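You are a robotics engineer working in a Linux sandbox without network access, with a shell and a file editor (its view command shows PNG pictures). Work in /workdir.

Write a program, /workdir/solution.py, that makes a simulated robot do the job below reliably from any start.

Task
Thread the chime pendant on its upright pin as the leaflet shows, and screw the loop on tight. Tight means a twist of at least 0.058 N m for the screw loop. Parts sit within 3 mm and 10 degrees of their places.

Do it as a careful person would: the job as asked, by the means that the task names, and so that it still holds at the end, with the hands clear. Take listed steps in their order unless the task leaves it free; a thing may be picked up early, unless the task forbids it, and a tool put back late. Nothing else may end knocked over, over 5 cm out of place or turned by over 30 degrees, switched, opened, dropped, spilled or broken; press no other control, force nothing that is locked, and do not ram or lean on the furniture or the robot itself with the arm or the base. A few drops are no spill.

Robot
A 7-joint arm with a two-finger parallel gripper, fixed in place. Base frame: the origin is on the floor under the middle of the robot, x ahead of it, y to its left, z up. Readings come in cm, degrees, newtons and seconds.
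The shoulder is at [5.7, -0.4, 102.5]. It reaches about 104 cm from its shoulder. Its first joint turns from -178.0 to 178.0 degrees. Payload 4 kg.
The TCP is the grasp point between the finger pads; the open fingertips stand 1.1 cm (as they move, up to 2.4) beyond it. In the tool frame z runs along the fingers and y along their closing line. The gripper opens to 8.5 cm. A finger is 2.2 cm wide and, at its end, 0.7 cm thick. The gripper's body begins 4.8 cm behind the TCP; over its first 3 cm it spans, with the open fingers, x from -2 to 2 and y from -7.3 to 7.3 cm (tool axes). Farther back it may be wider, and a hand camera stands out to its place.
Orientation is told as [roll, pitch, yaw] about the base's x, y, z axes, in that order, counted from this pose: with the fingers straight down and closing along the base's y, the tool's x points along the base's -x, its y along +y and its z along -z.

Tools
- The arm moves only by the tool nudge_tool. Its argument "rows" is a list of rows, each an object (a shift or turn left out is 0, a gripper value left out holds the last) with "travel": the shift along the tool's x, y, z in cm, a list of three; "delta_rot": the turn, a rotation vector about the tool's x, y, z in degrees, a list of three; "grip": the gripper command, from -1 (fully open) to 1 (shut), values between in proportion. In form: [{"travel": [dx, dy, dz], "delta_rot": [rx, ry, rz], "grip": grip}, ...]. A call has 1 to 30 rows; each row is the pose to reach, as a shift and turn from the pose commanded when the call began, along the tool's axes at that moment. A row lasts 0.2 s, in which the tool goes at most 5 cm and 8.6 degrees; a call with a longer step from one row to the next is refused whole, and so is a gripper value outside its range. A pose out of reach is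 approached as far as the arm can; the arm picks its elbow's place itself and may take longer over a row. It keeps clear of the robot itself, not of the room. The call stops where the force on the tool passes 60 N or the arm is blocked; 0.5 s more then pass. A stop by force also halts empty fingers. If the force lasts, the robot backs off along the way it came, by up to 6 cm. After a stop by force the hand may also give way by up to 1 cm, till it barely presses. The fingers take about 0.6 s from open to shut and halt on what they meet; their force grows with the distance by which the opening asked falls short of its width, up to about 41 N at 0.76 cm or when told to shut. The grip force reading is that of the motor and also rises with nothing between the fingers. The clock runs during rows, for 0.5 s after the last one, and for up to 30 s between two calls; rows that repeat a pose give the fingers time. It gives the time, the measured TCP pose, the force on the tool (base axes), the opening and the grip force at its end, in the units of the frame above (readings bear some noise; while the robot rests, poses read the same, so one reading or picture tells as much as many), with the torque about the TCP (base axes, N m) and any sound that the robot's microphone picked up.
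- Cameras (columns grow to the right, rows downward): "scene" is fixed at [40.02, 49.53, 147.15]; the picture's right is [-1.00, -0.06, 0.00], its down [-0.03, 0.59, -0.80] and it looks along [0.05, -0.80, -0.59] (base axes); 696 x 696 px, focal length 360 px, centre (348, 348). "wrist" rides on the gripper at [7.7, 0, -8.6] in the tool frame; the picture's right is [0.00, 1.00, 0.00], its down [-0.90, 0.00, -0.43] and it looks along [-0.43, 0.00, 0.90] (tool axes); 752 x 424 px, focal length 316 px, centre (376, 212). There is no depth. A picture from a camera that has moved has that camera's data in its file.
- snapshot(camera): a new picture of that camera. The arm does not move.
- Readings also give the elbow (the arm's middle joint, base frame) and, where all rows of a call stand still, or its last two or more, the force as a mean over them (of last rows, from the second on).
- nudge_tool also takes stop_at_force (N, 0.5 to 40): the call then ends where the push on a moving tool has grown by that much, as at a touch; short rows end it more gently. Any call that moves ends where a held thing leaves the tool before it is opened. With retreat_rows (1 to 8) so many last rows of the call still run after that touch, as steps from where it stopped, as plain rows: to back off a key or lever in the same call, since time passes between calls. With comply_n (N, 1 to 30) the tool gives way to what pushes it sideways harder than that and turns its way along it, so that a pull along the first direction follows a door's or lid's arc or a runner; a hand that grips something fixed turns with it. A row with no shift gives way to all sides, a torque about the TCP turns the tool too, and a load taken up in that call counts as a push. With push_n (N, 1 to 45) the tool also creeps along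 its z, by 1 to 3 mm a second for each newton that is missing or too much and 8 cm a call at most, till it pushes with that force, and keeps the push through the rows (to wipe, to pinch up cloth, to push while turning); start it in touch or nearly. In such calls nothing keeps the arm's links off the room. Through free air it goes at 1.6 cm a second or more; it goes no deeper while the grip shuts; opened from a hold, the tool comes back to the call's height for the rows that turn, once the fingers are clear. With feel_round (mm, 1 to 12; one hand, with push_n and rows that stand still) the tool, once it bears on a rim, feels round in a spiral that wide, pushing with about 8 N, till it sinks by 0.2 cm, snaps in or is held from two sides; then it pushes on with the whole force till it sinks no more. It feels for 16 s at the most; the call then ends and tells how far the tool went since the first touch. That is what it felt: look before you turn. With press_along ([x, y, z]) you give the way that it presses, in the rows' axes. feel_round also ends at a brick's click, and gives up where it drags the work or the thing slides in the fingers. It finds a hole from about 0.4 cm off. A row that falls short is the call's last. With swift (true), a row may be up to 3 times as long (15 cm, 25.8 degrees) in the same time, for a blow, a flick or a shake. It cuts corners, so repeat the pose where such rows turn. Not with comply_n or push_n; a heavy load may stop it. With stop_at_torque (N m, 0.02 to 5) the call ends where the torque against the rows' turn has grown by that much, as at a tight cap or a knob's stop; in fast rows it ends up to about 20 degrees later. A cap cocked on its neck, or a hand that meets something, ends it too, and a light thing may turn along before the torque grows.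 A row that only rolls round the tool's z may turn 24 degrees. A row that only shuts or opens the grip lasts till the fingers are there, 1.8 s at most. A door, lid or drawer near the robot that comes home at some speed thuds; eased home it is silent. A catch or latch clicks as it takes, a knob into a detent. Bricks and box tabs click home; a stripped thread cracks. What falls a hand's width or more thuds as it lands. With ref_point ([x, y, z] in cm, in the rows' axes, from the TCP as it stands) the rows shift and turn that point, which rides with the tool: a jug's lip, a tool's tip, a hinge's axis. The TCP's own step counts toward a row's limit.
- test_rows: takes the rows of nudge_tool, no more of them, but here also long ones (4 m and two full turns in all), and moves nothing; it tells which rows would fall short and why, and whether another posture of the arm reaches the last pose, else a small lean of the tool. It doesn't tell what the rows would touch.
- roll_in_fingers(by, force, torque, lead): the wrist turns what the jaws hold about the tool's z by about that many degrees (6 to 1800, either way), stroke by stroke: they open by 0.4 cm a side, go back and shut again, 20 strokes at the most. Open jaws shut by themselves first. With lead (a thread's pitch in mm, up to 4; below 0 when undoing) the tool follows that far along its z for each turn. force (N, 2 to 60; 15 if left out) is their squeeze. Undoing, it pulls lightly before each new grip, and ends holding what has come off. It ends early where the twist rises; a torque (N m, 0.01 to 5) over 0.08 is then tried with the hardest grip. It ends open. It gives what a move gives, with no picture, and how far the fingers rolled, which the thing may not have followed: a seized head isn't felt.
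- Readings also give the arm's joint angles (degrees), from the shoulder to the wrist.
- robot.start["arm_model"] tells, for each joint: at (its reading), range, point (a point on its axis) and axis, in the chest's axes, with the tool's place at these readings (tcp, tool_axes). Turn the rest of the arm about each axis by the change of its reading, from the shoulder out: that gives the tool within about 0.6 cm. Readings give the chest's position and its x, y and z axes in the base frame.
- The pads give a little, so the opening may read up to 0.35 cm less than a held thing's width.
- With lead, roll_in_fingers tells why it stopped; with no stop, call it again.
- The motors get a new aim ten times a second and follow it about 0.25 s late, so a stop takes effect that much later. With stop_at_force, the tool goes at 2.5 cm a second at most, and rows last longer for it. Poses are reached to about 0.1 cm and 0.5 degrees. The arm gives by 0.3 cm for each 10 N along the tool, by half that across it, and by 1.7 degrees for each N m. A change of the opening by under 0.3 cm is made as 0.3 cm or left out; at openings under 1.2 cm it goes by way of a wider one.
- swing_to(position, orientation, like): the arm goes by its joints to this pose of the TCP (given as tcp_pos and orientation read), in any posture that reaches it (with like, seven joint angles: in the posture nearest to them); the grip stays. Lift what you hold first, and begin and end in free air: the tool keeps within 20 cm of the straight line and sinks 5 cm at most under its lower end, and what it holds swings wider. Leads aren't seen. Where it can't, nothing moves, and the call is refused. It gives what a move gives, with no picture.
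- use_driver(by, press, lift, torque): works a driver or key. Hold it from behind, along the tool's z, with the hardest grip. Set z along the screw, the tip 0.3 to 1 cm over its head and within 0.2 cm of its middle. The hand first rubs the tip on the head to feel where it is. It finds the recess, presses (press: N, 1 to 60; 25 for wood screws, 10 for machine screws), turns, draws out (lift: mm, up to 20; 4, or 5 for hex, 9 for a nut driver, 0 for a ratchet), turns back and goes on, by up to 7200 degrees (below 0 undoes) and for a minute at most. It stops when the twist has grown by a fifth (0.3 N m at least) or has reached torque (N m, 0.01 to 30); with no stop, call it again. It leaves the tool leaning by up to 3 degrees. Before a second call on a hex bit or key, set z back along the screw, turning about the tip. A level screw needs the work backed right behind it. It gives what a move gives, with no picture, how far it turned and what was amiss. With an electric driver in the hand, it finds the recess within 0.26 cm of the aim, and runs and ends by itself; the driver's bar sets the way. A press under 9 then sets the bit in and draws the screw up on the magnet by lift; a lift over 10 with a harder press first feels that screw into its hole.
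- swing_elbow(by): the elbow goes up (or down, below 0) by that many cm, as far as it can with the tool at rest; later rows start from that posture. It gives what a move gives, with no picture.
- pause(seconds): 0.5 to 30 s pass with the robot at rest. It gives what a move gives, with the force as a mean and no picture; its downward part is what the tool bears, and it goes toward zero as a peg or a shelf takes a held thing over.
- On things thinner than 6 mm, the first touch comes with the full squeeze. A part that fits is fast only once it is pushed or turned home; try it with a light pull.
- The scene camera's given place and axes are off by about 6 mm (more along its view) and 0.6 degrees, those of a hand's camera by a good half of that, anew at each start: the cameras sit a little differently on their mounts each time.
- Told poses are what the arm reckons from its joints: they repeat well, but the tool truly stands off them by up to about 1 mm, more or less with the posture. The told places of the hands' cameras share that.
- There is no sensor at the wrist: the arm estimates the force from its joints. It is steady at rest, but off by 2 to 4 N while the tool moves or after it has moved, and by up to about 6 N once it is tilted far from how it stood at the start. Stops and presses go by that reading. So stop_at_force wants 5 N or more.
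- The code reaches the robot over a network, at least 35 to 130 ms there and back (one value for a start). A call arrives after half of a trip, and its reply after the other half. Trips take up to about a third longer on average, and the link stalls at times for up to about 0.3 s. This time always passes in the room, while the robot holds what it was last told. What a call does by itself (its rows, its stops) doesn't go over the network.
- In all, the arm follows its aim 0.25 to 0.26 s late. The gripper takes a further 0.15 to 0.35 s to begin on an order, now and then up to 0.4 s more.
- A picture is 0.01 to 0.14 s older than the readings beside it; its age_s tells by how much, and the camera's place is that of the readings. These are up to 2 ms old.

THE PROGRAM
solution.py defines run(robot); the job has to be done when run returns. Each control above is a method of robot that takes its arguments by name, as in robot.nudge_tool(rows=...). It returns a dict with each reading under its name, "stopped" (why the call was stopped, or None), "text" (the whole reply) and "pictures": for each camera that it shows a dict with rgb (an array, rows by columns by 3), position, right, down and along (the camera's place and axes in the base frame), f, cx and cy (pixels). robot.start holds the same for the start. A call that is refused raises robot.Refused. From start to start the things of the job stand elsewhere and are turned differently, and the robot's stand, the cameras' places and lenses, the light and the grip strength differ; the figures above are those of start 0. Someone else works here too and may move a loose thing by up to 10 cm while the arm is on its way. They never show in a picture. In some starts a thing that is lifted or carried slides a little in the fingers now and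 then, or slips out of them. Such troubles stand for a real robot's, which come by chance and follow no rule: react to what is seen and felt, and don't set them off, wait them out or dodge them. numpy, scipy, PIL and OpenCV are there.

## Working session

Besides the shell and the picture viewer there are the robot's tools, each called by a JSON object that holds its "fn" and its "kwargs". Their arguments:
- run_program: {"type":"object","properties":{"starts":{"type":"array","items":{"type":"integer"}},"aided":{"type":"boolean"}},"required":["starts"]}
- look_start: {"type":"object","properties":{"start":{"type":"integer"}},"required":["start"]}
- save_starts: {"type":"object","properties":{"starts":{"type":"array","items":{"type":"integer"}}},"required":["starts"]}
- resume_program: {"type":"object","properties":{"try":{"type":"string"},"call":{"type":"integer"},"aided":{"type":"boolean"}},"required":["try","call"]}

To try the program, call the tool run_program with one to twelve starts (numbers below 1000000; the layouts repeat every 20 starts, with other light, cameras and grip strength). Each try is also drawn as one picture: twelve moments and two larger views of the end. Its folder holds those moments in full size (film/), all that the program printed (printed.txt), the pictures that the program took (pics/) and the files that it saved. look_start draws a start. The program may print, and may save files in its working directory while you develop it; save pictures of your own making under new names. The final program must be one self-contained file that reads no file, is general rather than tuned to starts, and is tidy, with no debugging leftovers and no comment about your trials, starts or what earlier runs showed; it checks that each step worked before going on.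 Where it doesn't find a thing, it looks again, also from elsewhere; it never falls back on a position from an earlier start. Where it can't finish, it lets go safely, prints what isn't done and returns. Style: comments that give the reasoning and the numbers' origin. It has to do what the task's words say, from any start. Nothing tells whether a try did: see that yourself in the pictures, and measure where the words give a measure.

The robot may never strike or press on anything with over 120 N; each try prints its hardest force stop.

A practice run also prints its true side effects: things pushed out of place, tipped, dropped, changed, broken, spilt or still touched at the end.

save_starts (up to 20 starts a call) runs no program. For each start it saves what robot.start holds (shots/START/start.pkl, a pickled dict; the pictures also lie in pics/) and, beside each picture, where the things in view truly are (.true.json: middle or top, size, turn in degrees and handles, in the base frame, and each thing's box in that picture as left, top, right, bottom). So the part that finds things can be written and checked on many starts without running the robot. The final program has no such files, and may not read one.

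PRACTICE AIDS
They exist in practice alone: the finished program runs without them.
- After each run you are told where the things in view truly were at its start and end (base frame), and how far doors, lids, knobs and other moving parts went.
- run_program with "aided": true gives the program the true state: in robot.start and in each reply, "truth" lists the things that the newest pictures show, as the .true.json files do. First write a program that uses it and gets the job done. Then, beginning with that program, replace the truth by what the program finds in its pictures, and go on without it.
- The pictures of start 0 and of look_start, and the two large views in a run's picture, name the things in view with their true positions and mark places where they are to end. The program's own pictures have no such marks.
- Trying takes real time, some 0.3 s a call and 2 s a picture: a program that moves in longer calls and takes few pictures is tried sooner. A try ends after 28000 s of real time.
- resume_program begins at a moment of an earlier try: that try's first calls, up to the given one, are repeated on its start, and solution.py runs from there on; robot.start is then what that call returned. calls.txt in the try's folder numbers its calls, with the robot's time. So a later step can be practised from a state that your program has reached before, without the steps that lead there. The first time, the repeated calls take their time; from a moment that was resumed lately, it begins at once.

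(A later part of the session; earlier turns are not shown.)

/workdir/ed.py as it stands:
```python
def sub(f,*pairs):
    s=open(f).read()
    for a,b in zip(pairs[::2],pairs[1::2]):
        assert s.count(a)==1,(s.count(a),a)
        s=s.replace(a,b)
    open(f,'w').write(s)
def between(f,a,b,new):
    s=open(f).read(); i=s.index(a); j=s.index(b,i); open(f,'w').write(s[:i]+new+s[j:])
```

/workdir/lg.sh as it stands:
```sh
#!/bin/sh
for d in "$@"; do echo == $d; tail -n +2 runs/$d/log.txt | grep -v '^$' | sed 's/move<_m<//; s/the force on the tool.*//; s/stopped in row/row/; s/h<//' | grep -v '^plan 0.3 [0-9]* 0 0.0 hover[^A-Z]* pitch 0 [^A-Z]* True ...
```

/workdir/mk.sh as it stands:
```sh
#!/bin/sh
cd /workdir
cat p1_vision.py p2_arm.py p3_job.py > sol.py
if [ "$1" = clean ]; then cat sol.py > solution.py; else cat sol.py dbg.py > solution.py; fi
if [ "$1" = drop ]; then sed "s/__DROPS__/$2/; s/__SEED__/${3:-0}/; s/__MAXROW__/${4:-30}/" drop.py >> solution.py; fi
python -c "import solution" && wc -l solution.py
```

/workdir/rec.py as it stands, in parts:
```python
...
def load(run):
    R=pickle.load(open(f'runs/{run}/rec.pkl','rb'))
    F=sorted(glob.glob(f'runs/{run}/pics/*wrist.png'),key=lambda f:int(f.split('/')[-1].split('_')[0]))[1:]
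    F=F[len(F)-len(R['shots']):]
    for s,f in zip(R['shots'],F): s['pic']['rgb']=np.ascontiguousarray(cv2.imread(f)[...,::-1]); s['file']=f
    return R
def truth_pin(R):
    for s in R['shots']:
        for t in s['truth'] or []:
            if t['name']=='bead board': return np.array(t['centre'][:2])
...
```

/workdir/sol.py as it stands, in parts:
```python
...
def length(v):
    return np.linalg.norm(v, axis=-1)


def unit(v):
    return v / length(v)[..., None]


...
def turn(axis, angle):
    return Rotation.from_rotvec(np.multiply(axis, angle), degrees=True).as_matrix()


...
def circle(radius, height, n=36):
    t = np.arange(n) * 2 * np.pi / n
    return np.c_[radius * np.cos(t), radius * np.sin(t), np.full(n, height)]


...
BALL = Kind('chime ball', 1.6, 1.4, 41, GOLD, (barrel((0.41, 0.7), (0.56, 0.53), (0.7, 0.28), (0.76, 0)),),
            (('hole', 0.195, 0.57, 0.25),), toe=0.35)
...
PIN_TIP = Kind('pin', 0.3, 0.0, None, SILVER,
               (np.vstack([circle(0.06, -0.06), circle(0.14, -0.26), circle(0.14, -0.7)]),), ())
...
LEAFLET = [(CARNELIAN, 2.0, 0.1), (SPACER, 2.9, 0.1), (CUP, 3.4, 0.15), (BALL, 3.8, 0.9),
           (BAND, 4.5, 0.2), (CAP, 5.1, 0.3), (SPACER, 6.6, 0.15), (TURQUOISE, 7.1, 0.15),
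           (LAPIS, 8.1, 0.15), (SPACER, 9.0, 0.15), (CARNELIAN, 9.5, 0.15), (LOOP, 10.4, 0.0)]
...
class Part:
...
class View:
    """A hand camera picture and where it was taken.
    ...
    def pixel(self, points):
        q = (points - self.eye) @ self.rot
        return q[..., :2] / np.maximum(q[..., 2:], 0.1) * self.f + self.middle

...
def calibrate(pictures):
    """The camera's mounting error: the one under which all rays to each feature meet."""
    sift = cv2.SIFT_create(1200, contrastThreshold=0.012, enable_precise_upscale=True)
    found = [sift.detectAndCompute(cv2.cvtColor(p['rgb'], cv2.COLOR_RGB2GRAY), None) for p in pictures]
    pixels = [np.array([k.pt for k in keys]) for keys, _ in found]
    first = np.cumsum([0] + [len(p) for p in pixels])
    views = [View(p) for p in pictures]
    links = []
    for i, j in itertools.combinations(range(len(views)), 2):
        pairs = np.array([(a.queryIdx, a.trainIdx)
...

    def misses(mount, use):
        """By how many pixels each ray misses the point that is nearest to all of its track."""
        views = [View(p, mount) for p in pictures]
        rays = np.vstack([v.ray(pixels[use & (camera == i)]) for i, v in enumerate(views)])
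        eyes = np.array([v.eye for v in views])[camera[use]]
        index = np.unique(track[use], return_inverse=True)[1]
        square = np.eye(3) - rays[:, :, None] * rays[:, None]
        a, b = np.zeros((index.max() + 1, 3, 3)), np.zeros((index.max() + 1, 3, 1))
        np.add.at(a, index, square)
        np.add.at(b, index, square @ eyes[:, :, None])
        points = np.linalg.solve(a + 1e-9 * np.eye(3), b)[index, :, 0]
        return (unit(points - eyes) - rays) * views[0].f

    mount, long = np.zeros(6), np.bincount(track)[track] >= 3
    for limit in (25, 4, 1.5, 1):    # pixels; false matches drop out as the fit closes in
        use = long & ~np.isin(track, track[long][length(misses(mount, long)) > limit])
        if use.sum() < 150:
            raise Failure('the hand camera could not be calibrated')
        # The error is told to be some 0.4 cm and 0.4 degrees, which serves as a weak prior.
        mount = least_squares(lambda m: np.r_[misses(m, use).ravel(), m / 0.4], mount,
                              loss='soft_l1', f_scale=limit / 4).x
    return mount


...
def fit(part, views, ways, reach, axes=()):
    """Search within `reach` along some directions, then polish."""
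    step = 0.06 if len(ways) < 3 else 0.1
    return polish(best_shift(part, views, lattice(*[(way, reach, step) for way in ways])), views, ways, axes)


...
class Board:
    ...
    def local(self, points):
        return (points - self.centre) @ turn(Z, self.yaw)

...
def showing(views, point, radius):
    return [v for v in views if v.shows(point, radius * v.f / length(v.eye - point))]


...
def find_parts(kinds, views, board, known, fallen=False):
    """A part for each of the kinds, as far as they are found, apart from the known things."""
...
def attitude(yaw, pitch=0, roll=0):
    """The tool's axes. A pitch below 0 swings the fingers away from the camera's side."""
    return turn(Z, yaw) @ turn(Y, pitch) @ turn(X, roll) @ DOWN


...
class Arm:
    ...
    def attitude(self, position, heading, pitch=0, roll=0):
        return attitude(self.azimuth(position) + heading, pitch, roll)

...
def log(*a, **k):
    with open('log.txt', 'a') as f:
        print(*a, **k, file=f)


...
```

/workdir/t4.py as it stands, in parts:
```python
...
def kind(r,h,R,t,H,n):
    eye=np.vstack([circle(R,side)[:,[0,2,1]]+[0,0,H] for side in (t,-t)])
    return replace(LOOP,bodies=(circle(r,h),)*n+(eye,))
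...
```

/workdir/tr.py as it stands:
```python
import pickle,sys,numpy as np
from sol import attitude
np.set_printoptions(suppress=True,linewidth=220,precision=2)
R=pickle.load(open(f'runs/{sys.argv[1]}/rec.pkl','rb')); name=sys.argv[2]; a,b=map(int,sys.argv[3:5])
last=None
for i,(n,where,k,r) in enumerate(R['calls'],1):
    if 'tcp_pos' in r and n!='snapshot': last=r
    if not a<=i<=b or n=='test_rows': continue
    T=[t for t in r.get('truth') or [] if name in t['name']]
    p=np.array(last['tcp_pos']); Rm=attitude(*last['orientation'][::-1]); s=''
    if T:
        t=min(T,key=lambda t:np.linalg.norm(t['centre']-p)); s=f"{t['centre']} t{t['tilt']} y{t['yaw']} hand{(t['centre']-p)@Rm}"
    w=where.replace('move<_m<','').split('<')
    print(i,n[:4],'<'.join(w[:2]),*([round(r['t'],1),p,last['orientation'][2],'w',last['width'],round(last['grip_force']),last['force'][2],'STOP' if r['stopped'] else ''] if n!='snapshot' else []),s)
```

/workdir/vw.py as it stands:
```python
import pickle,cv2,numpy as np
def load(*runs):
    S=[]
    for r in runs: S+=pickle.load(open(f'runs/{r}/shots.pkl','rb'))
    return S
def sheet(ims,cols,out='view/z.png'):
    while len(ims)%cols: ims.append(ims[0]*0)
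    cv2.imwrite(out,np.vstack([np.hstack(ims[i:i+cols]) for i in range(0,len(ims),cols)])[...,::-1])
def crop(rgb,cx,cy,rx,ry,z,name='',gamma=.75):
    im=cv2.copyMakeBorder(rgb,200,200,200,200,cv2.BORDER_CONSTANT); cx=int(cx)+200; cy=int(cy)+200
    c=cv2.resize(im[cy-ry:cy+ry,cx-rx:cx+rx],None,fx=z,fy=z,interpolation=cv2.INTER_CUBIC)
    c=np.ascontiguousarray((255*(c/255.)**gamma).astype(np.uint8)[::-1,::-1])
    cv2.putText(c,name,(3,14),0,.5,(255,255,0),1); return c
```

View /workdir/view/z.png

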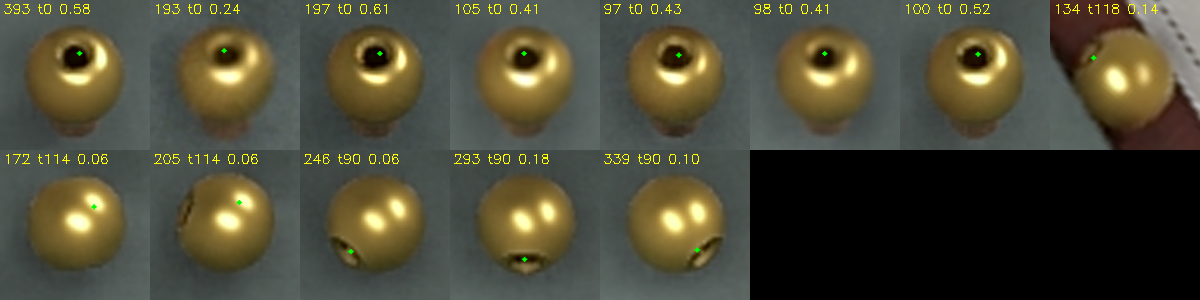

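```bash
cd /workdir && grep -h -o "twist.*" runs/0{18,20,21,22}*/log.txt | sed 's/twist //g'; python tr.py 022_start23 "fluted" 246 264 | grep 'hand\[' | cut -c1-140;  python tr.py 022_start23 "fluted" 302 306 | cut -c1-140; ./lg.sh 022_start30 022_start12 022_start3 | grep -v '^roll\|^eye\|^twist\|  short.*120.5\]'
```

```text
at the wrist rose to the torque asked for
0.043 0.1 30.1 0.3 0.3; -0.003 0.4 30.2 0.3 0.3; 0.075 0.1 30.2 0.3 0.34; 0.100 0.1 30.0 0.3 0.34; 0.102 0.2 30.5 0.3 0.34; seat 0.23 1.07 True
at the wrist rose to the torque asked for
0.027 0.0 28.1 0.32 0.32; 0.027 0.1 28.1 0.32 0.32; 0.062 0.6 27.6 0.32 0.36; 0.108 0.6 28.6 0.32 0.36; 0.115 0.2 27.7 0.32 0.36; seat -0.58 0.91 True
at the wrist rose to the torque asked for
0.045 0.5 15.8 0.32 0.36; 0.058 0.1 14.9 0.32 0.36; 0.065 0.1 15.9 0.32 0.36; 0.165 0.1 16.0 0.32 0.4; 0.108 0.2 18.2 0.36 0.61; seat 0.19 0.78 True
at the wrist rose to the torque asked for
0.035 0.1 26.1 0.32 0.32; 0.037 0.5 26.1 0.32 0.32; 0.077 0.1 26.3 0.32 0.36; 0.095 0.1 25.7 0.32 0.36; 0.117 0.1 26.5 0.32 0.36; seat 0.18 0.91 True
at the wrist rose to the torque asked for
0.030 0.1 36.0 0.33 0.33; 0.070 0.6 36.1 0.33 0.33; 0.050 0.1 35.6 0.33 0.33; 0.078 0.1 36.0 0.33 0.36; 0.138 0.1 35.8 0.33 0.36; seat 0.01 0.87 True
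at the wrist rose to the torque asked for
0.038 0.1 37.1 0.32 0.32; 0.015 0.7 37.3 0.32 0.32; 0.068 0.5 36.8 0.32 0.32; 0.090 0.2 36.8 0.32 0.36; 0.065 0.1 37.0 0.32 0.36; seat -0.61 0.66 True
at the wrist rose to the torque asked for
0.015; -0.020; 0.025; 0.045; 0.062; 0.133; 0.145; 
at the wrist rose to the torque asked for
0.052; 0.067; 0.033; 0.110; 0.148; 
at the wrist rose to the torque asked for
0.035; 0.045; -0.027; -0.083; 0.155; 0.170; 
at the wrist rose to the torque asked for
0.025; -0.015; 0.055; 0.070; 0.092; 0.128; 
at the wrist rose to the torque asked for
0.033; 0.085; 0.057; 0.098; 
at the wrist rose to the torque asked for
0.033; 0.242; 0.067; 0.258; 
246 nudg travel<approach 333.1 [ 60.08 -13.6   97.32] 0.0 w 2.58 0 1.4  [65.5, 4.9, 98.0] t0 y-7.0 hand[-5.42 18.5  -0.65]
247 snap picture<view [60.0, -13.5, 92.1] t0 y-90.0 hand[0.08 0.09 5.22]
248 nudg travel<pick 334.4 [ 60.34 -13.57  94.58] 0.0 w 2.58 0 -0.3  [60.0, -13.5, 92.1] t0 y-90.0 hand[0.34 0.07 2.48]
249 nudg feel<pick 335.7 [ 60.35 -13.59  93.86] 0.0 w 2.58 0 1.5  [60.0, -13.5, 92.1] t0 y-90.0 hand[0.35 0.09 1.76]
250 nudg grip<pick 336.7 [ 60.35 -13.57  93.87] 0.0 w 1.41 18 1.6  [60.0, -13.6, 92.2] t0 y-90.0 hand[ 0.35 -0.03  1.67]
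251 snap picture<view [60.0, -13.6, 92.2] t0 y-90.0 hand[ 0.35 -0.03  1.67]
252 nudg travel<lift 338.4 [ 60.38 -13.57  95.08] 0.0 w 1.41 18 -0.9  [60.0, -13.5, 93.4] t0 y-90.0 hand[0.38 0.07 1.68]
253 nudg travel<rise 339.5 [ 60.4  -13.53  97.81] 0.0 w 1.41 17 -0.7  [60.0, -13.5, 96.1] t0 y-90.0 hand[0.4  0.03 1.71]
254 nudg travel<thread 341.9 [65.59 -2.14 97.77] 0.0 w 1.41 17 0.7  [65.2, -2.1, 96.1] t0 y-90.0 hand[0.39 0.04 1.67]
255 nudg travel<rise 343.4 [ 65.56  -2.11 106.49] 0.0 w 1.41 17 -0.1  [65.2, -2.1, 104.8] t0 y-90.0 hand[0.36 0.01 1.69]
256 nudg travel<approach 347.2 [ 65.58   4.94 106.5 ] 94.4 w 1.41 18 1.6  [65.6, 4.6, 104.8] t0 y4.0 hand[ 0.34 -0.    1.7 ]
257 snap picture<view [65.6, 4.6, 104.8] t0 y4.0 hand[ 0.34 -0.    1.7 ]
258 nudg travel<settle 348.5 [ 65.52   4.73 105.27] 94.4 w 1.41 17 1.9  [65.6, 4.4, 103.6] t0 y4.0 hand[ 0.33 -0.06  1.67]
259 nudg settle<thread 349.8 [ 65.65   4.82 105.28] 94.4 w 1.41 18 1.4  [65.6, 4.4, 103.6] t0 y4.0 hand[0.41 0.07 1.68]
260 nudg settle<thread 351.2 [ 65.57   4.74 105.3 ] 94.4 w 1.41 18 0.4  [65.6, 4.4, 103.6] t0 y4.0 hand[ 0.34 -0.01  1.7 ]
261 nudg feel<thread 353.4 [ 65.57   4.74 104.52] 94.4 w 1.41 18 2.3  [65.6, 4.4, 102.8] t0 y4.0 hand[ 0.34 -0.01  1.72]
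262 snap picture<view [65.6, 4.4, 102.8] t0 y4.0 hand[ 0.34 -0.01  1.72]
263 nudg feel<slide_down 355.0 [ 65.6    4.73 103.06] 94.4 w 1.41 18 0.2  [65.6, 4.4, 101.4] t27 y4.0 hand[0.33 0.02 1.66]
264 snap picture<view [65.6, 4.4, 101.4] t27 y4.0 hand[0.33 0.02 1.66]
302 snap picture<view [65.4, 18.7, 91.4] t0 y17.0 hand[0.05 0.07 5.9 ]
303 nudg travel<pick 426.6 [65.38 18.65 94.61] 37.2 w 2.58 0 0.2  [65.4, 18.7, 91.4] t0 y17.0 hand[-0.05  0.01  3.21]
304 nudg feel<pick 428.0 [65.4  18.64 93.83] 37.2 w 2.58 0 1.1  [65.4, 18.7, 91.4] t0 y17.0 hand[-0.03  0.04  2.43]
305 nudg grip<pick 429.9 [65.44 18.64 94.08] 37.2 w 1.06 1 1.2 STOP [65.5, 18.7, 91.5] t0 y18.0 hand[-0.08  0.    2.58]
306 nudg grip<pick 431.3 [65.44 18.63 94.1 ] 37.2 w 0.0 32 2.0  [65.5, 18.7, 91.4] t0 y18.0 hand[-0.09  0.01  2.7 ]
== 022_start30
plan 0.3 110 0 0.0 hover gilt band [-0.05 -0.04] 2.38 grip [ 0.07 -0.01  1.83] 2.12 4.53 20 slide -0.28 
MISHAP 132 it moved in the fingers
  stop 136 feel<put_down<recover<add [51.41, 19.15, 93.94] [-0.4, 1.2, 0.3] 4.53 row 10: 
  stop 138 feel<put_down<recover<add [51.49, 19.09, 93.96] [0.4, 1.8, 0.3] 4.53 row 5: 
found gilt band [51.54 19.06 91.75] 1 [-0.02 -0.01  1.  ] 2.47
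plan 0.3 20 0 0.0 hover lapis bead [0.03 0.04] 1.76 grip [ 0.02 -0.02  2.1 ] 1.63 1.27 19 slide -0.12 
MISHAP 316 it moved in the fingers
found lapis bead [50.56 18.03 91.67] 6 [-0.04 -0.1   0.99] 1.74
plan 0.3 20 0 0.0 hover lapis bead [-0.29  0.04] 0.12 
MISHAP 339 it is not where it was
found lapis bead [47.02 10.26 91.75] 8 [-0.08 -0.11  0.99] 1.7
plan 0.3 69 0 0.75 hover lapis bead [-0.02  0.03] 1.73 grip [0.73 0.02 2.11] 1.65 1.27 18 
MISHAP 390 it has to be set down for a better grip
found lapis bead [50.59 18.01 91.68] 9 [-0.08 -0.13  0.99] 1.72
plan 0.17 210 0 0.0 hover screw loop [-0.02 -0.05] 1.19 grip [0.01 0.   1.47] 1.19 1.27 19 slide 0.00 pitch 0 tip [ 0.02 -0.03  0.  ] 1.42 slide 0.02 
== 022_start12
plan 0.3 20 0 0.0 hover d dome (cup) [-0.04  0.02] 1.58 grip [0.02 0.02 2.45] 1.11 4.07 20   stop 85 travel<rise<approaccarry<thread<add [55.49, 1.95, 106.38] [0.3, 0.6, 0.8] 3.8 row 4: the held thing left the tool; the commande
MISHAP 85 it slipped out of the fingers
  stop 89 feel<put_down<recover<add [55.46, 7.98, 94.92] [0.0, 0.6, 0.5] 3.8 row 9: 
  stop 91 feel<put_down<recover<add [55.41, 7.99, 94.92] [1.5, 0.2, 2.5] 3.8 row 5: 
found pierced dome (cup) [53.08  6.32 92.  ] 180 [ 0.  0. -1.] 1.64
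plan 0.3 309 -40 0.75 hover d dome (cup) [-0.01  0.04] 1.25 grip [ 0.59 -0.1   1.84] 0.51 4.03 20 
MISHAP 115 it has to be set down for a better grip
  stop 121 travel<approaccarry<put_down<recover<add [54.34, 9.6, 98.92] [0.5, 2.4, 1.1] 3.76 row 5: the held thing left the tool; the commande
found pierced dome (cup) [51.81 10.52 91.94] 179 [ 0.01  0.01 -1.  ] 1.38
plan 0.25 61 -40 0.75 hover d dome (cup) [0.09 0.12] 0.72 grip [0.46 0.31 2.04] 0.47 4.07 21 
MISHAP 145 it has to be set down for a better grip
found pierced dome (cup) [55.    9.14 91.9 ] 0 [-0.  0.  1.] 1.47
plan 0.24 150 0 0.0 hover screw loop [-0.05  0.04] 1.19 grip [-0.   -0.    1.47] 1.19 1.29 19 slide 0.00 pitch 0 tip [-0.04 -0.04  0.  ] 1.37 slide 0.00 
== 022_start3
plan 0.3 14 0 0.0 hover luted spacer [0.01 0.01] 1.81 grip [-0.06 -0.    2.23] 1.51 1.39 17   stop 176 travel<lift<thread<add [59.88, -13.5, 95.58] [0.2, 0.0, -1.5] 0.99 row 5: the held thing left the tool; the commande
MISHAP 176 it slipped out of the fingers
MISHAP 188 the arm could not get to where it was needed
found fluted spacer [ 59.92 -13.54  92.2 ] 8 [-0.12  0.09  0.99] 1.73
plan 0.26 210 0 0.0 hover screw loop [ 0.01 -0.07] 0.92 grip [-0.01  0.    1.46] 0.92 1.29 20 slide -0.10 pitch 0 tip [-0.03 -0.    0.  ] 1.31 slide -0.10 
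```

```bash
cd /workdir && cat > u8.py <<'E'
import pickle,sys,numpy as np
np.set_printoptions(suppress=True,linewidth=220,precision=2)
for run in sys.argv[1:]:
    R=pickle.load(open(f'runs/{run}/rec.pkl','rb')); print(run)
    P=[r for n,w,k,r in R['calls'] if n=='pause']
    for i in range(0,len(P),8):
        a,b=P[i:i+4],P[i+4:i+8]; m=lambda L,k:np.mean([r[k] for r in L],0)
        print([r['wrist_torque'][2] for r in a],[r['wrist_torque'][2] for r in b],'dF',m(a,'force')-m(b,'force'),'dT',m(a,'wrist_torque')-m(b,'wrist_torque'),a[-1]['width'],round(a[-1]['grip_force']),np.array(a[-1]['joint angles'])[[2,3]],np.array(a[-1]['tcp_pos'])-b[-1]['tcp_pos'])
E
python u8.py 022_start3 022_start23 022_start12
```

```text
022_start3
[0.05, 0.05, 0.06, 0.06] [0.03, 0.02, 0.01, 0.03] dF [-0.1  -0.13  0.  ] dT [-0.01  0.02  0.03] 0.31 36 [-18.1  42.3] [ 0.   -0.01  0.  ]
[0.12, 0.13, 0.12, 0.11] [0.04, 0.03, 0.04, 0.03] dF [ 1.18 -1.17  0.67] dT [0.15 0.18 0.08] 0.31 35 [-15.2  42.6] [0.   0.   0.01]
[0.14, 0.14, 0.12, 0.12] [0.07, 0.07, 0.08, 0.07] dF [-0.35  0.    0.15] dT [-0.01  0.06  0.06] 0.31 36 [-12.4  42.7] [0. 0. 0.]
[0.12, 0.09, 0.1, 0.1] [-0.01, 0.02, 0.01, 0.0] dF [-1.57 -0.15  0.93] dT [ 0.1  -0.14  0.1 ] 0.31 36 [-9.6 43.1] [0. 0. 0.]
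022_start23
[0.14, 0.14, 0.13, 0.13] [0.1, 0.1, 0.1, 0.1] dF [ 0.   -0.05  0.  ] dT [-0.02  0.03  0.04] 0.3 33 [11.1 42.8] [0. 0. 0.]
[0.03, 0.02, 0.01, 0.01] [-0.02, -0.03, -0.03, -0.03] dF [-0.1  -0.5  -0.08] dT [-0.06  0.03  0.04] 0.3 34 [14.  43.8] [0. 0. 0.]
[-0.04, -0.05, -0.06, -0.06] [-0.02, -0.03, -0.02, -0.03] dF [-1.05  0.9   1.  ] dT [-0.07 -0.04 -0.03] 0.3 34 [16.9 42.8] [0.   0.01 0.  ]
[0.0, -0.02, -0.03, -0.03] [0.07, 0.06, 0.06, 0.06] dF [-0.4  -0.35  0.53] dT [-0.05  0.05 -0.08] 0.3 34 [19.7 43.5] [0.   0.01 0.  ]
[0.21, 0.19, 0.17, 0.17] [0.03, 0.03, 0.03, 0.03] dF [-0.03 -0.35 -0.5 ] dT [-0.04  0.21  0.16] 0.3 34 [22.5 43.3] [ 0.01 -0.01  0.  ]
[0.16, 0.14, 0.11, 0.11] [-0.04, -0.04, -0.04, -0.04] dF [-1.28 -1.42  0.9 ] dT [0.11 0.09 0.17] 0.3 34 [25.3 43.5] [0. 0. 0.]
022_start12
[0.02, 0.0, 0.0, 0.0] [-0.05, -0.05, -0.04, -0.05] dF [ 0.    0.   -0.02] dT [-0.02  0.    0.05] 0.3 30 [10.1 71.6] [0.   0.01 0.  ]
[0.07, 0.06, 0.05, 0.05] [-0.01, -0.01, -0.01, -0.01] dF [-0.12 -0.3   0.02] dT [-0.04  0.01  0.07] 0.3 30 [13.2 71.9] [ 0.   -0.01  0.  ]
[0.07, 0.05, 0.04, 0.02] [0.01, 0.01, 0.02, 0.01] dF [-0.9   0.35  0.78] dT [0.01 0.16 0.03] 0.3 30 [16.3 72.1] [-0.03  0.02 -0.05]
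[0.17, 0.15, 0.14, 0.13] [0.04, 0.05, 0.03, 0.03] dF [ 0.03  0.   -0.07] dT [0.   0.04 0.11] 0.3 30 [19.4 72. ] [0. 0. 0.]
[0.02, -0.01, -0.04, -0.06] [-0.17, -0.17, -0.17, -0.17] dF [-0.12 -0.35 -0.9 ] dT [-0.1   0.06  0.15] 0.3 30 [24.4 72.2] [0. 0. 0.]
```

```bash
cd /workdir && cat > u5.py <<'E'
import sys,time,glob,os
from sol import *
from rec import *
from multiprocessing import Pool
def one(run):
    R=load(run)
    S=[s for s in R['shots'] if 'seek' in s['name'] or 'overview' in s['name']]
    b=Board(*R['board']); tp=truth_pin(R); b.centre[2]=91.2
    views=[View(s['pic'],R['mount'],R['drift'],b.balance) for s in R['shots'] if 'prepare' in s['name'] and 'seek' not in s['name']]
    pin=Part(PIN_TIP,np.r_[tp,102.3],np.eye(3))
    L=find_parts([k for k,_,_ in LEAFLET],views[:10],b,[pin])
    L.sort(key=lambda p:(round((p.centre[0]-tp[0])/3),p.centre[1]))
    return f'{run} {len(views)} '+' '.join(f'{p.kind.name[:2]}{p.bottom-91.9:+.2f}/{len(showing(views[:10],p.centre,p.kind.width/2))}' for p in L)
runs=[d.split('/')[1] for d in sorted(glob.glob('runs/022*/rec.pkl'))]
with Pool(2) as p: print('\n'.join(p.map(one,runs)))
E
OMP_NUM_THREADS=1 python u5.py
```

```text
022_start12 10 fl+0.01/4 fl-0.01/4 fl-0.00/6 sc+0.03/6 ca+0.04/6 la+0.02/7 ch-0.02/6 tu+0.05/5 pi+0.02/6 pi-0.03/6 gi-0.04/5 ca+0.03/6
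022_start23 10 fl-0.42/4 fl-0.03/4 fl+0.00/6 sc+0.05/6 ca+0.07/6 la+0.05/7 ch-0.00/7 tu+0.08/5 pi+0.04/6 pi+0.03/5 gi-0.07/4 ca+0.05/4
022_start28 10 fl-0.41/4 fl-0.24/4 fl-0.09/6 sc-0.17/6 ca-0.02/6 la-0.05/6 ch-0.10/6 tu-0.05/5 pi-0.11/6 pi-0.13/7 gi-0.18/5 ca-0.13/6
022_start3 10 fl-0.02/4 fl-0.00/4 fl-0.04/5 sc-0.03/6 ca+0.04/6 la+0.03/7 ch-0.04/7 tu+0.06/4 pi-0.01/6 pi+0.02/5 gi-0.01/3 ca+0.04/4
022_start30 10 fl-0.01/4 fl-0.00/4 fl+0.04/5 sc-0.09/6 ca+0.11/6 la+0.10/7 ch+0.02/6 tu+0.13/4 pi+0.04/6 pi+0.05/5 gi-0.02/3 ca+0.01/4
022_start35 10 fl-0.30/4 fl-0.03/5 fl+0.01/6 sc+0.08/6 ca+0.09/7 la+0.02/6 ch-0.02/5 tu+0.10/5 pi+0.05/6 pi+0.01/7 gi-0.10/5 ca+0.07/6
```

```bash
cd /workdir && python - <<'E'
from ed import *
f='p1_vision.py'
sub(f,'''    """The camera's mounting error: the one under which all rays to each feature meet."""''',
'''    """The camera's mounting error, under which all rays to each feature meet, and the points where they do."""''',
'''    def misses(mount, use):
        """By how many pixels each ray misses the point that is nearest to all of its track."""
''','''    def meet(mount, use):
        """For each ray, the point that is nearest to all of its track, and by how many pixels it misses that."""
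''',
'''        return (unit(points - eyes) - rays) * views[0].f
''','''        return points, (unit(points - eyes) - rays) * views[0].f
''',
'length(misses(mount, long)) > limit','length(meet(mount, long)[1]) > limit',
'np.r_[misses(m, use).ravel(), m / 0.4]','np.r_[meet(m, use)[1].ravel(), m / 0.4]',
'''f_scale=limit / 4).x
    return mount
''','''f_scale=limit / 4).x
    return mount, np.unique(meet(mount, use)[0], axis=0)
''')
E
./mk.sh; cat > u9.py <<'E'
from sol import *
from rec import *
ims=[]
for run in ['022_start35','022_start23','022_start28']:
    R=load(run); b=Board(*R['board'])
    P=[s['pic'] for s in R['shots'] if 'prepare' in s['name']][:10]
    m,pts=calibrate(P); L=b.local(pts); print(run,len(pts))
    im=np.full((330,900,3),255,np.uint8)
    for p in L:
        c=(0,0,0) if p[2]<2.5 else (255,0,0)
        cv2.circle(im,(int(250+p[1]*6),int(230-p[0]*6)),1,c,-1)
        if abs(p[1])<19: cv2.circle(im,(int(620+p[0]*8),int(280-p[2]*8)),1,c,-1)
    cv2.rectangle(im,(250-138,230-51),(250+138,230+51),(0,160,0)); cv2.line(im,(620-68,280),(620+68,280),(0,160,0))
    ims.append(im)
    q=L[(L[:,0]>9)&(abs(L[:,1])<18)&(L[:,2]>0)&(L[:,0]<25)]; print(len(q),np.polyfit(q[:,2],q[:,0],1),q[:,2].max())
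sheet(ims,1)
E
python u9.py
```

```text
1223 solution.py
022_start35 293
186 [ 0.59 10.47] 13.322056258697032
022_start23 336
270 [ 0.58 10.65] 13.916217034090792
022_start28 337
297 [ 0.58 10.56] 15.489661973179626
```

View /workdir/view/z.png

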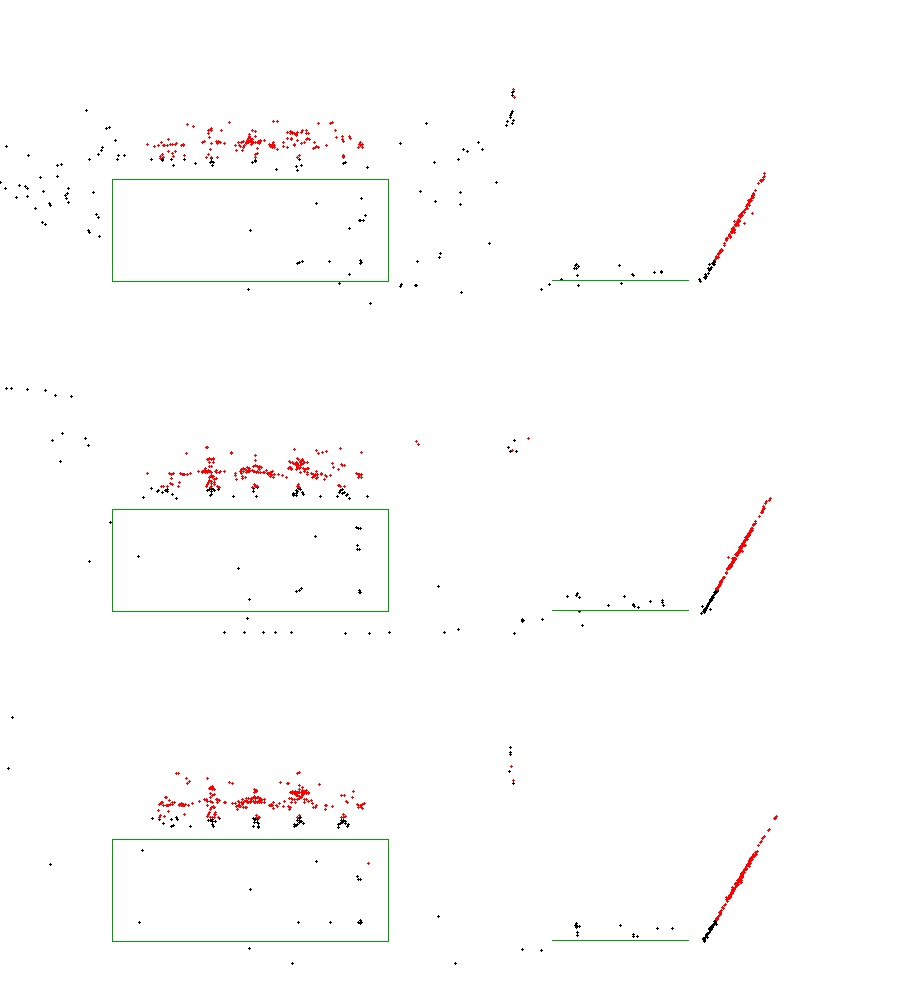

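```bash
cd /workdir && cat > u7.py <<'E'
import sys,time,glob
from sol import *
from rec import *
def hole_axis(part, views, disc):
    rots=np.array([turn(Z,way)@turn(Y,tilt) for tilt in range(0,91,3) for way in range(0,360,3)])
    total=0
    for v in views:
        size=int(0.9*v.f/length(v.eye-part.centre))|1
        dark=cv2.morphologyEx(np.log(v.rgb[...,:2].sum(2)+20),cv2.MORPH_BLACKHAT,cv2.getStructuringElement(cv2.MORPH_ELLIPSE,(size,size)))
        facing=rots[:,:,2]@unit(v.eye-part.centre)
        pts=part.centre+np.sign(facing)[:,None,None]*(disc@rots.transpose(0,2,1))
        total=total+np.minimum(np.abs(facing),0.5)*cv2.remap(dark,v.pixel(pts).astype(np.float32),None,cv2.INTER_LINEAR).mean(1)
    return rots[total.argmax(),:,2],total.max()/len(views)
D=dict(a=np.vstack([circle(0.1,0.57,4),circle(0.2,0.6,8),circle(0.33,0.68,8)]),b=np.vstack([circle(0.07,0.57,4),circle(0.16,0.57,8)]),c=np.vstack([circle(0.07,0.52,4),circle(0.16,0.52,8)]),d=np.vstack([circle(0.07,0.62,4),circle(0.16,0.62,8)]))
for d in sorted(glob.glob('runs/02*/rec.pkl')):
    run=d.split('/')[1]; R=load(run); b=Board(*R['board'])
    for s in R['shots']:
        T=[t for t in s['truth'] or [] if 'chime ball' in t['name']]
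        if not T or s['step']!=3 or not 'pick' in s['name']: continue
        t=T[0]; v=View(s['pic'],R['mount'],R['drift'],b.balance); c=np.array(t['centre'])
        p=fit(Part(BALL,c,np.eye(3)),[v],(X,Y),0.2); rot=attitude(*s['last']['orientation'][::-1])
        out=f"{run} {s['call']} d{length(v.eye-c):.0f} t{t['tilt']}"
        for k,disc in D.items():
            a,sc=hole_axis(p,[v],disc); a=a@rot; a*=np.sign(a@[1,0,-1])
            out+=f" | {np.degrees(np.arctan2(a[0],-a[2])):4.0f} {np.degrees(np.arcsin(a[1])):3.0f} {sc:.2f}"
        print(out)
E
python u7.py
```

```text
020_start15 393 d17 t0 |   -3  -5 0.48 |    1  -2 0.93 |   -3  -1 0.95 |    3  -1 0.92
020_start15 397 d14 t0 |   27  60 0.60 |   -5 -14 0.87 |   -8 -12 0.88 |   -0 -12 0.85
021_start16 184 d16 t0 |   -6   1 0.31 |   -1  -3 0.58 |   -5  -3 0.59 |    1  -3 0.57
021_start16 188 d13 t0 |   38 -59 0.53 |    0  -0 0.74 |   -6  -0 0.77 |    3  -2 0.72
021_start16 204 d16 t0 |   -3  -0 0.29 |   -1  -3 0.54 |   -6  -1 0.55 |    2  -3 0.53
021_start16 208 d13 t1 |   31  61 0.52 |   -3  -9 0.72 |   -9  -9 0.74 |    1  -6 0.69
022_start12 197 d16 t0 |   -5  -4 0.52 |    0   0 0.98 |   -3  -0 0.99 |    3  -0 0.97
022_start12 201 d13 t0 |   44 -56 0.60 |   -1  12 0.93 |   -4  11 0.96 |    5  11 0.92
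022_start23 105 d16 t0 |   -6   1 0.34 |   -1  -3 0.67 |   -3  -2 0.69 |    3  -1 0.66
022_start23 109 d13 t2 |   45 -60 0.53 |   -0   3 0.73 |   -6   1 0.75 |    3  -0 0.71
022_start28 106 d16 t0 |   -4  -4 0.34 |    0   0 0.66 |   -3  -2 0.68 |    3  -1 0.65
022_start28 110 d13 t1 |   43 -60 0.49 |   -2  -2 0.78 |   -6  -1 0.81 |    2  -2 0.76
022_start3 97 d16 t0 |   -7  -6 0.37 |    1  -3 0.68 |   -3  -1 0.69 |    2  -2 0.67
022_start3 101 d13 t1 |   28 -62 0.64 |    0   3 0.85 |   -6   2 0.86 |    3   1 0.84
022_start30 98 d16 t0 |   -6   2 0.35 |    0   0 0.68 |   -3  -1 0.69 |    3  -1 0.67
022_start30 103 d13 t0 |   27 -59 0.61 |    1   6 0.79 |   -5   8 0.82 |    3   9 0.78
022_start35 100 d16 t0 |   -3  -5 0.43 |    0  -0 0.83 |   -3  -2 0.85 |    3  -1 0.82
022_start35 104 d14 t0 |  -10 -12 0.57 |   -1  -9 0.97 |   -9 -12 1.00 |    2  -9 0.96
022_start35 145 d17 t118 |   93  -4 0.09 |   13   8 0.09 |   10   7 0.09 |   14   7 0.09
022_start35 155 d14 t115 |   53 -28 0.39 |   44 -36 0.52 |   48 -43 0.53 |   47 -31 0.52
022_start35 185 d16 t114 |   -2 -24 0.06 |    6 -17 0.11 |    4 -20 0.12 |    7 -16 0.11
022_start35 189 d13 t113 |   44  60 0.56 |   44  60 0.58 |   36  60 0.51 |   44  60 0.64
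022_start35 216 d16 t114 |   -3 -21 0.06 |    6 -17 0.12 |    3 -21 0.12 |    6 -17 0.12
022_start35 220 d13 t114 |   17  59 0.52 |   17  59 0.54 |   24  60 0.46 |   53  60 0.59
022_start35 257 d16 t90 |   98  43 0.11 |   12 -21 0.10 |   10 -22 0.11 |   90  40 0.17
022_start35 261 d13 t90 |   22  57 0.59 |   45  59 0.66 |   69  53 0.61 |   53  59 0.70
022_start35 304 d16 t90 |   96   2 0.26 |   96   2 0.37 |   99   2 0.22 |   90   2 0.46
022_start35 308 d13 t90 |   34 -53 0.61 |   96  14 0.76 |   23 -57 0.71 |   90  17 0.72
022_start35 350 d16 t90 |   98 -40 0.13 |   90 -37 0.12 |   14 -19 0.10 |   90 -37 0.23
022_start35 354 d13 t90 |   28 -52 0.61 |   16 -55 0.71 |   76 -48 0.68 |    2 -51 0.73
```

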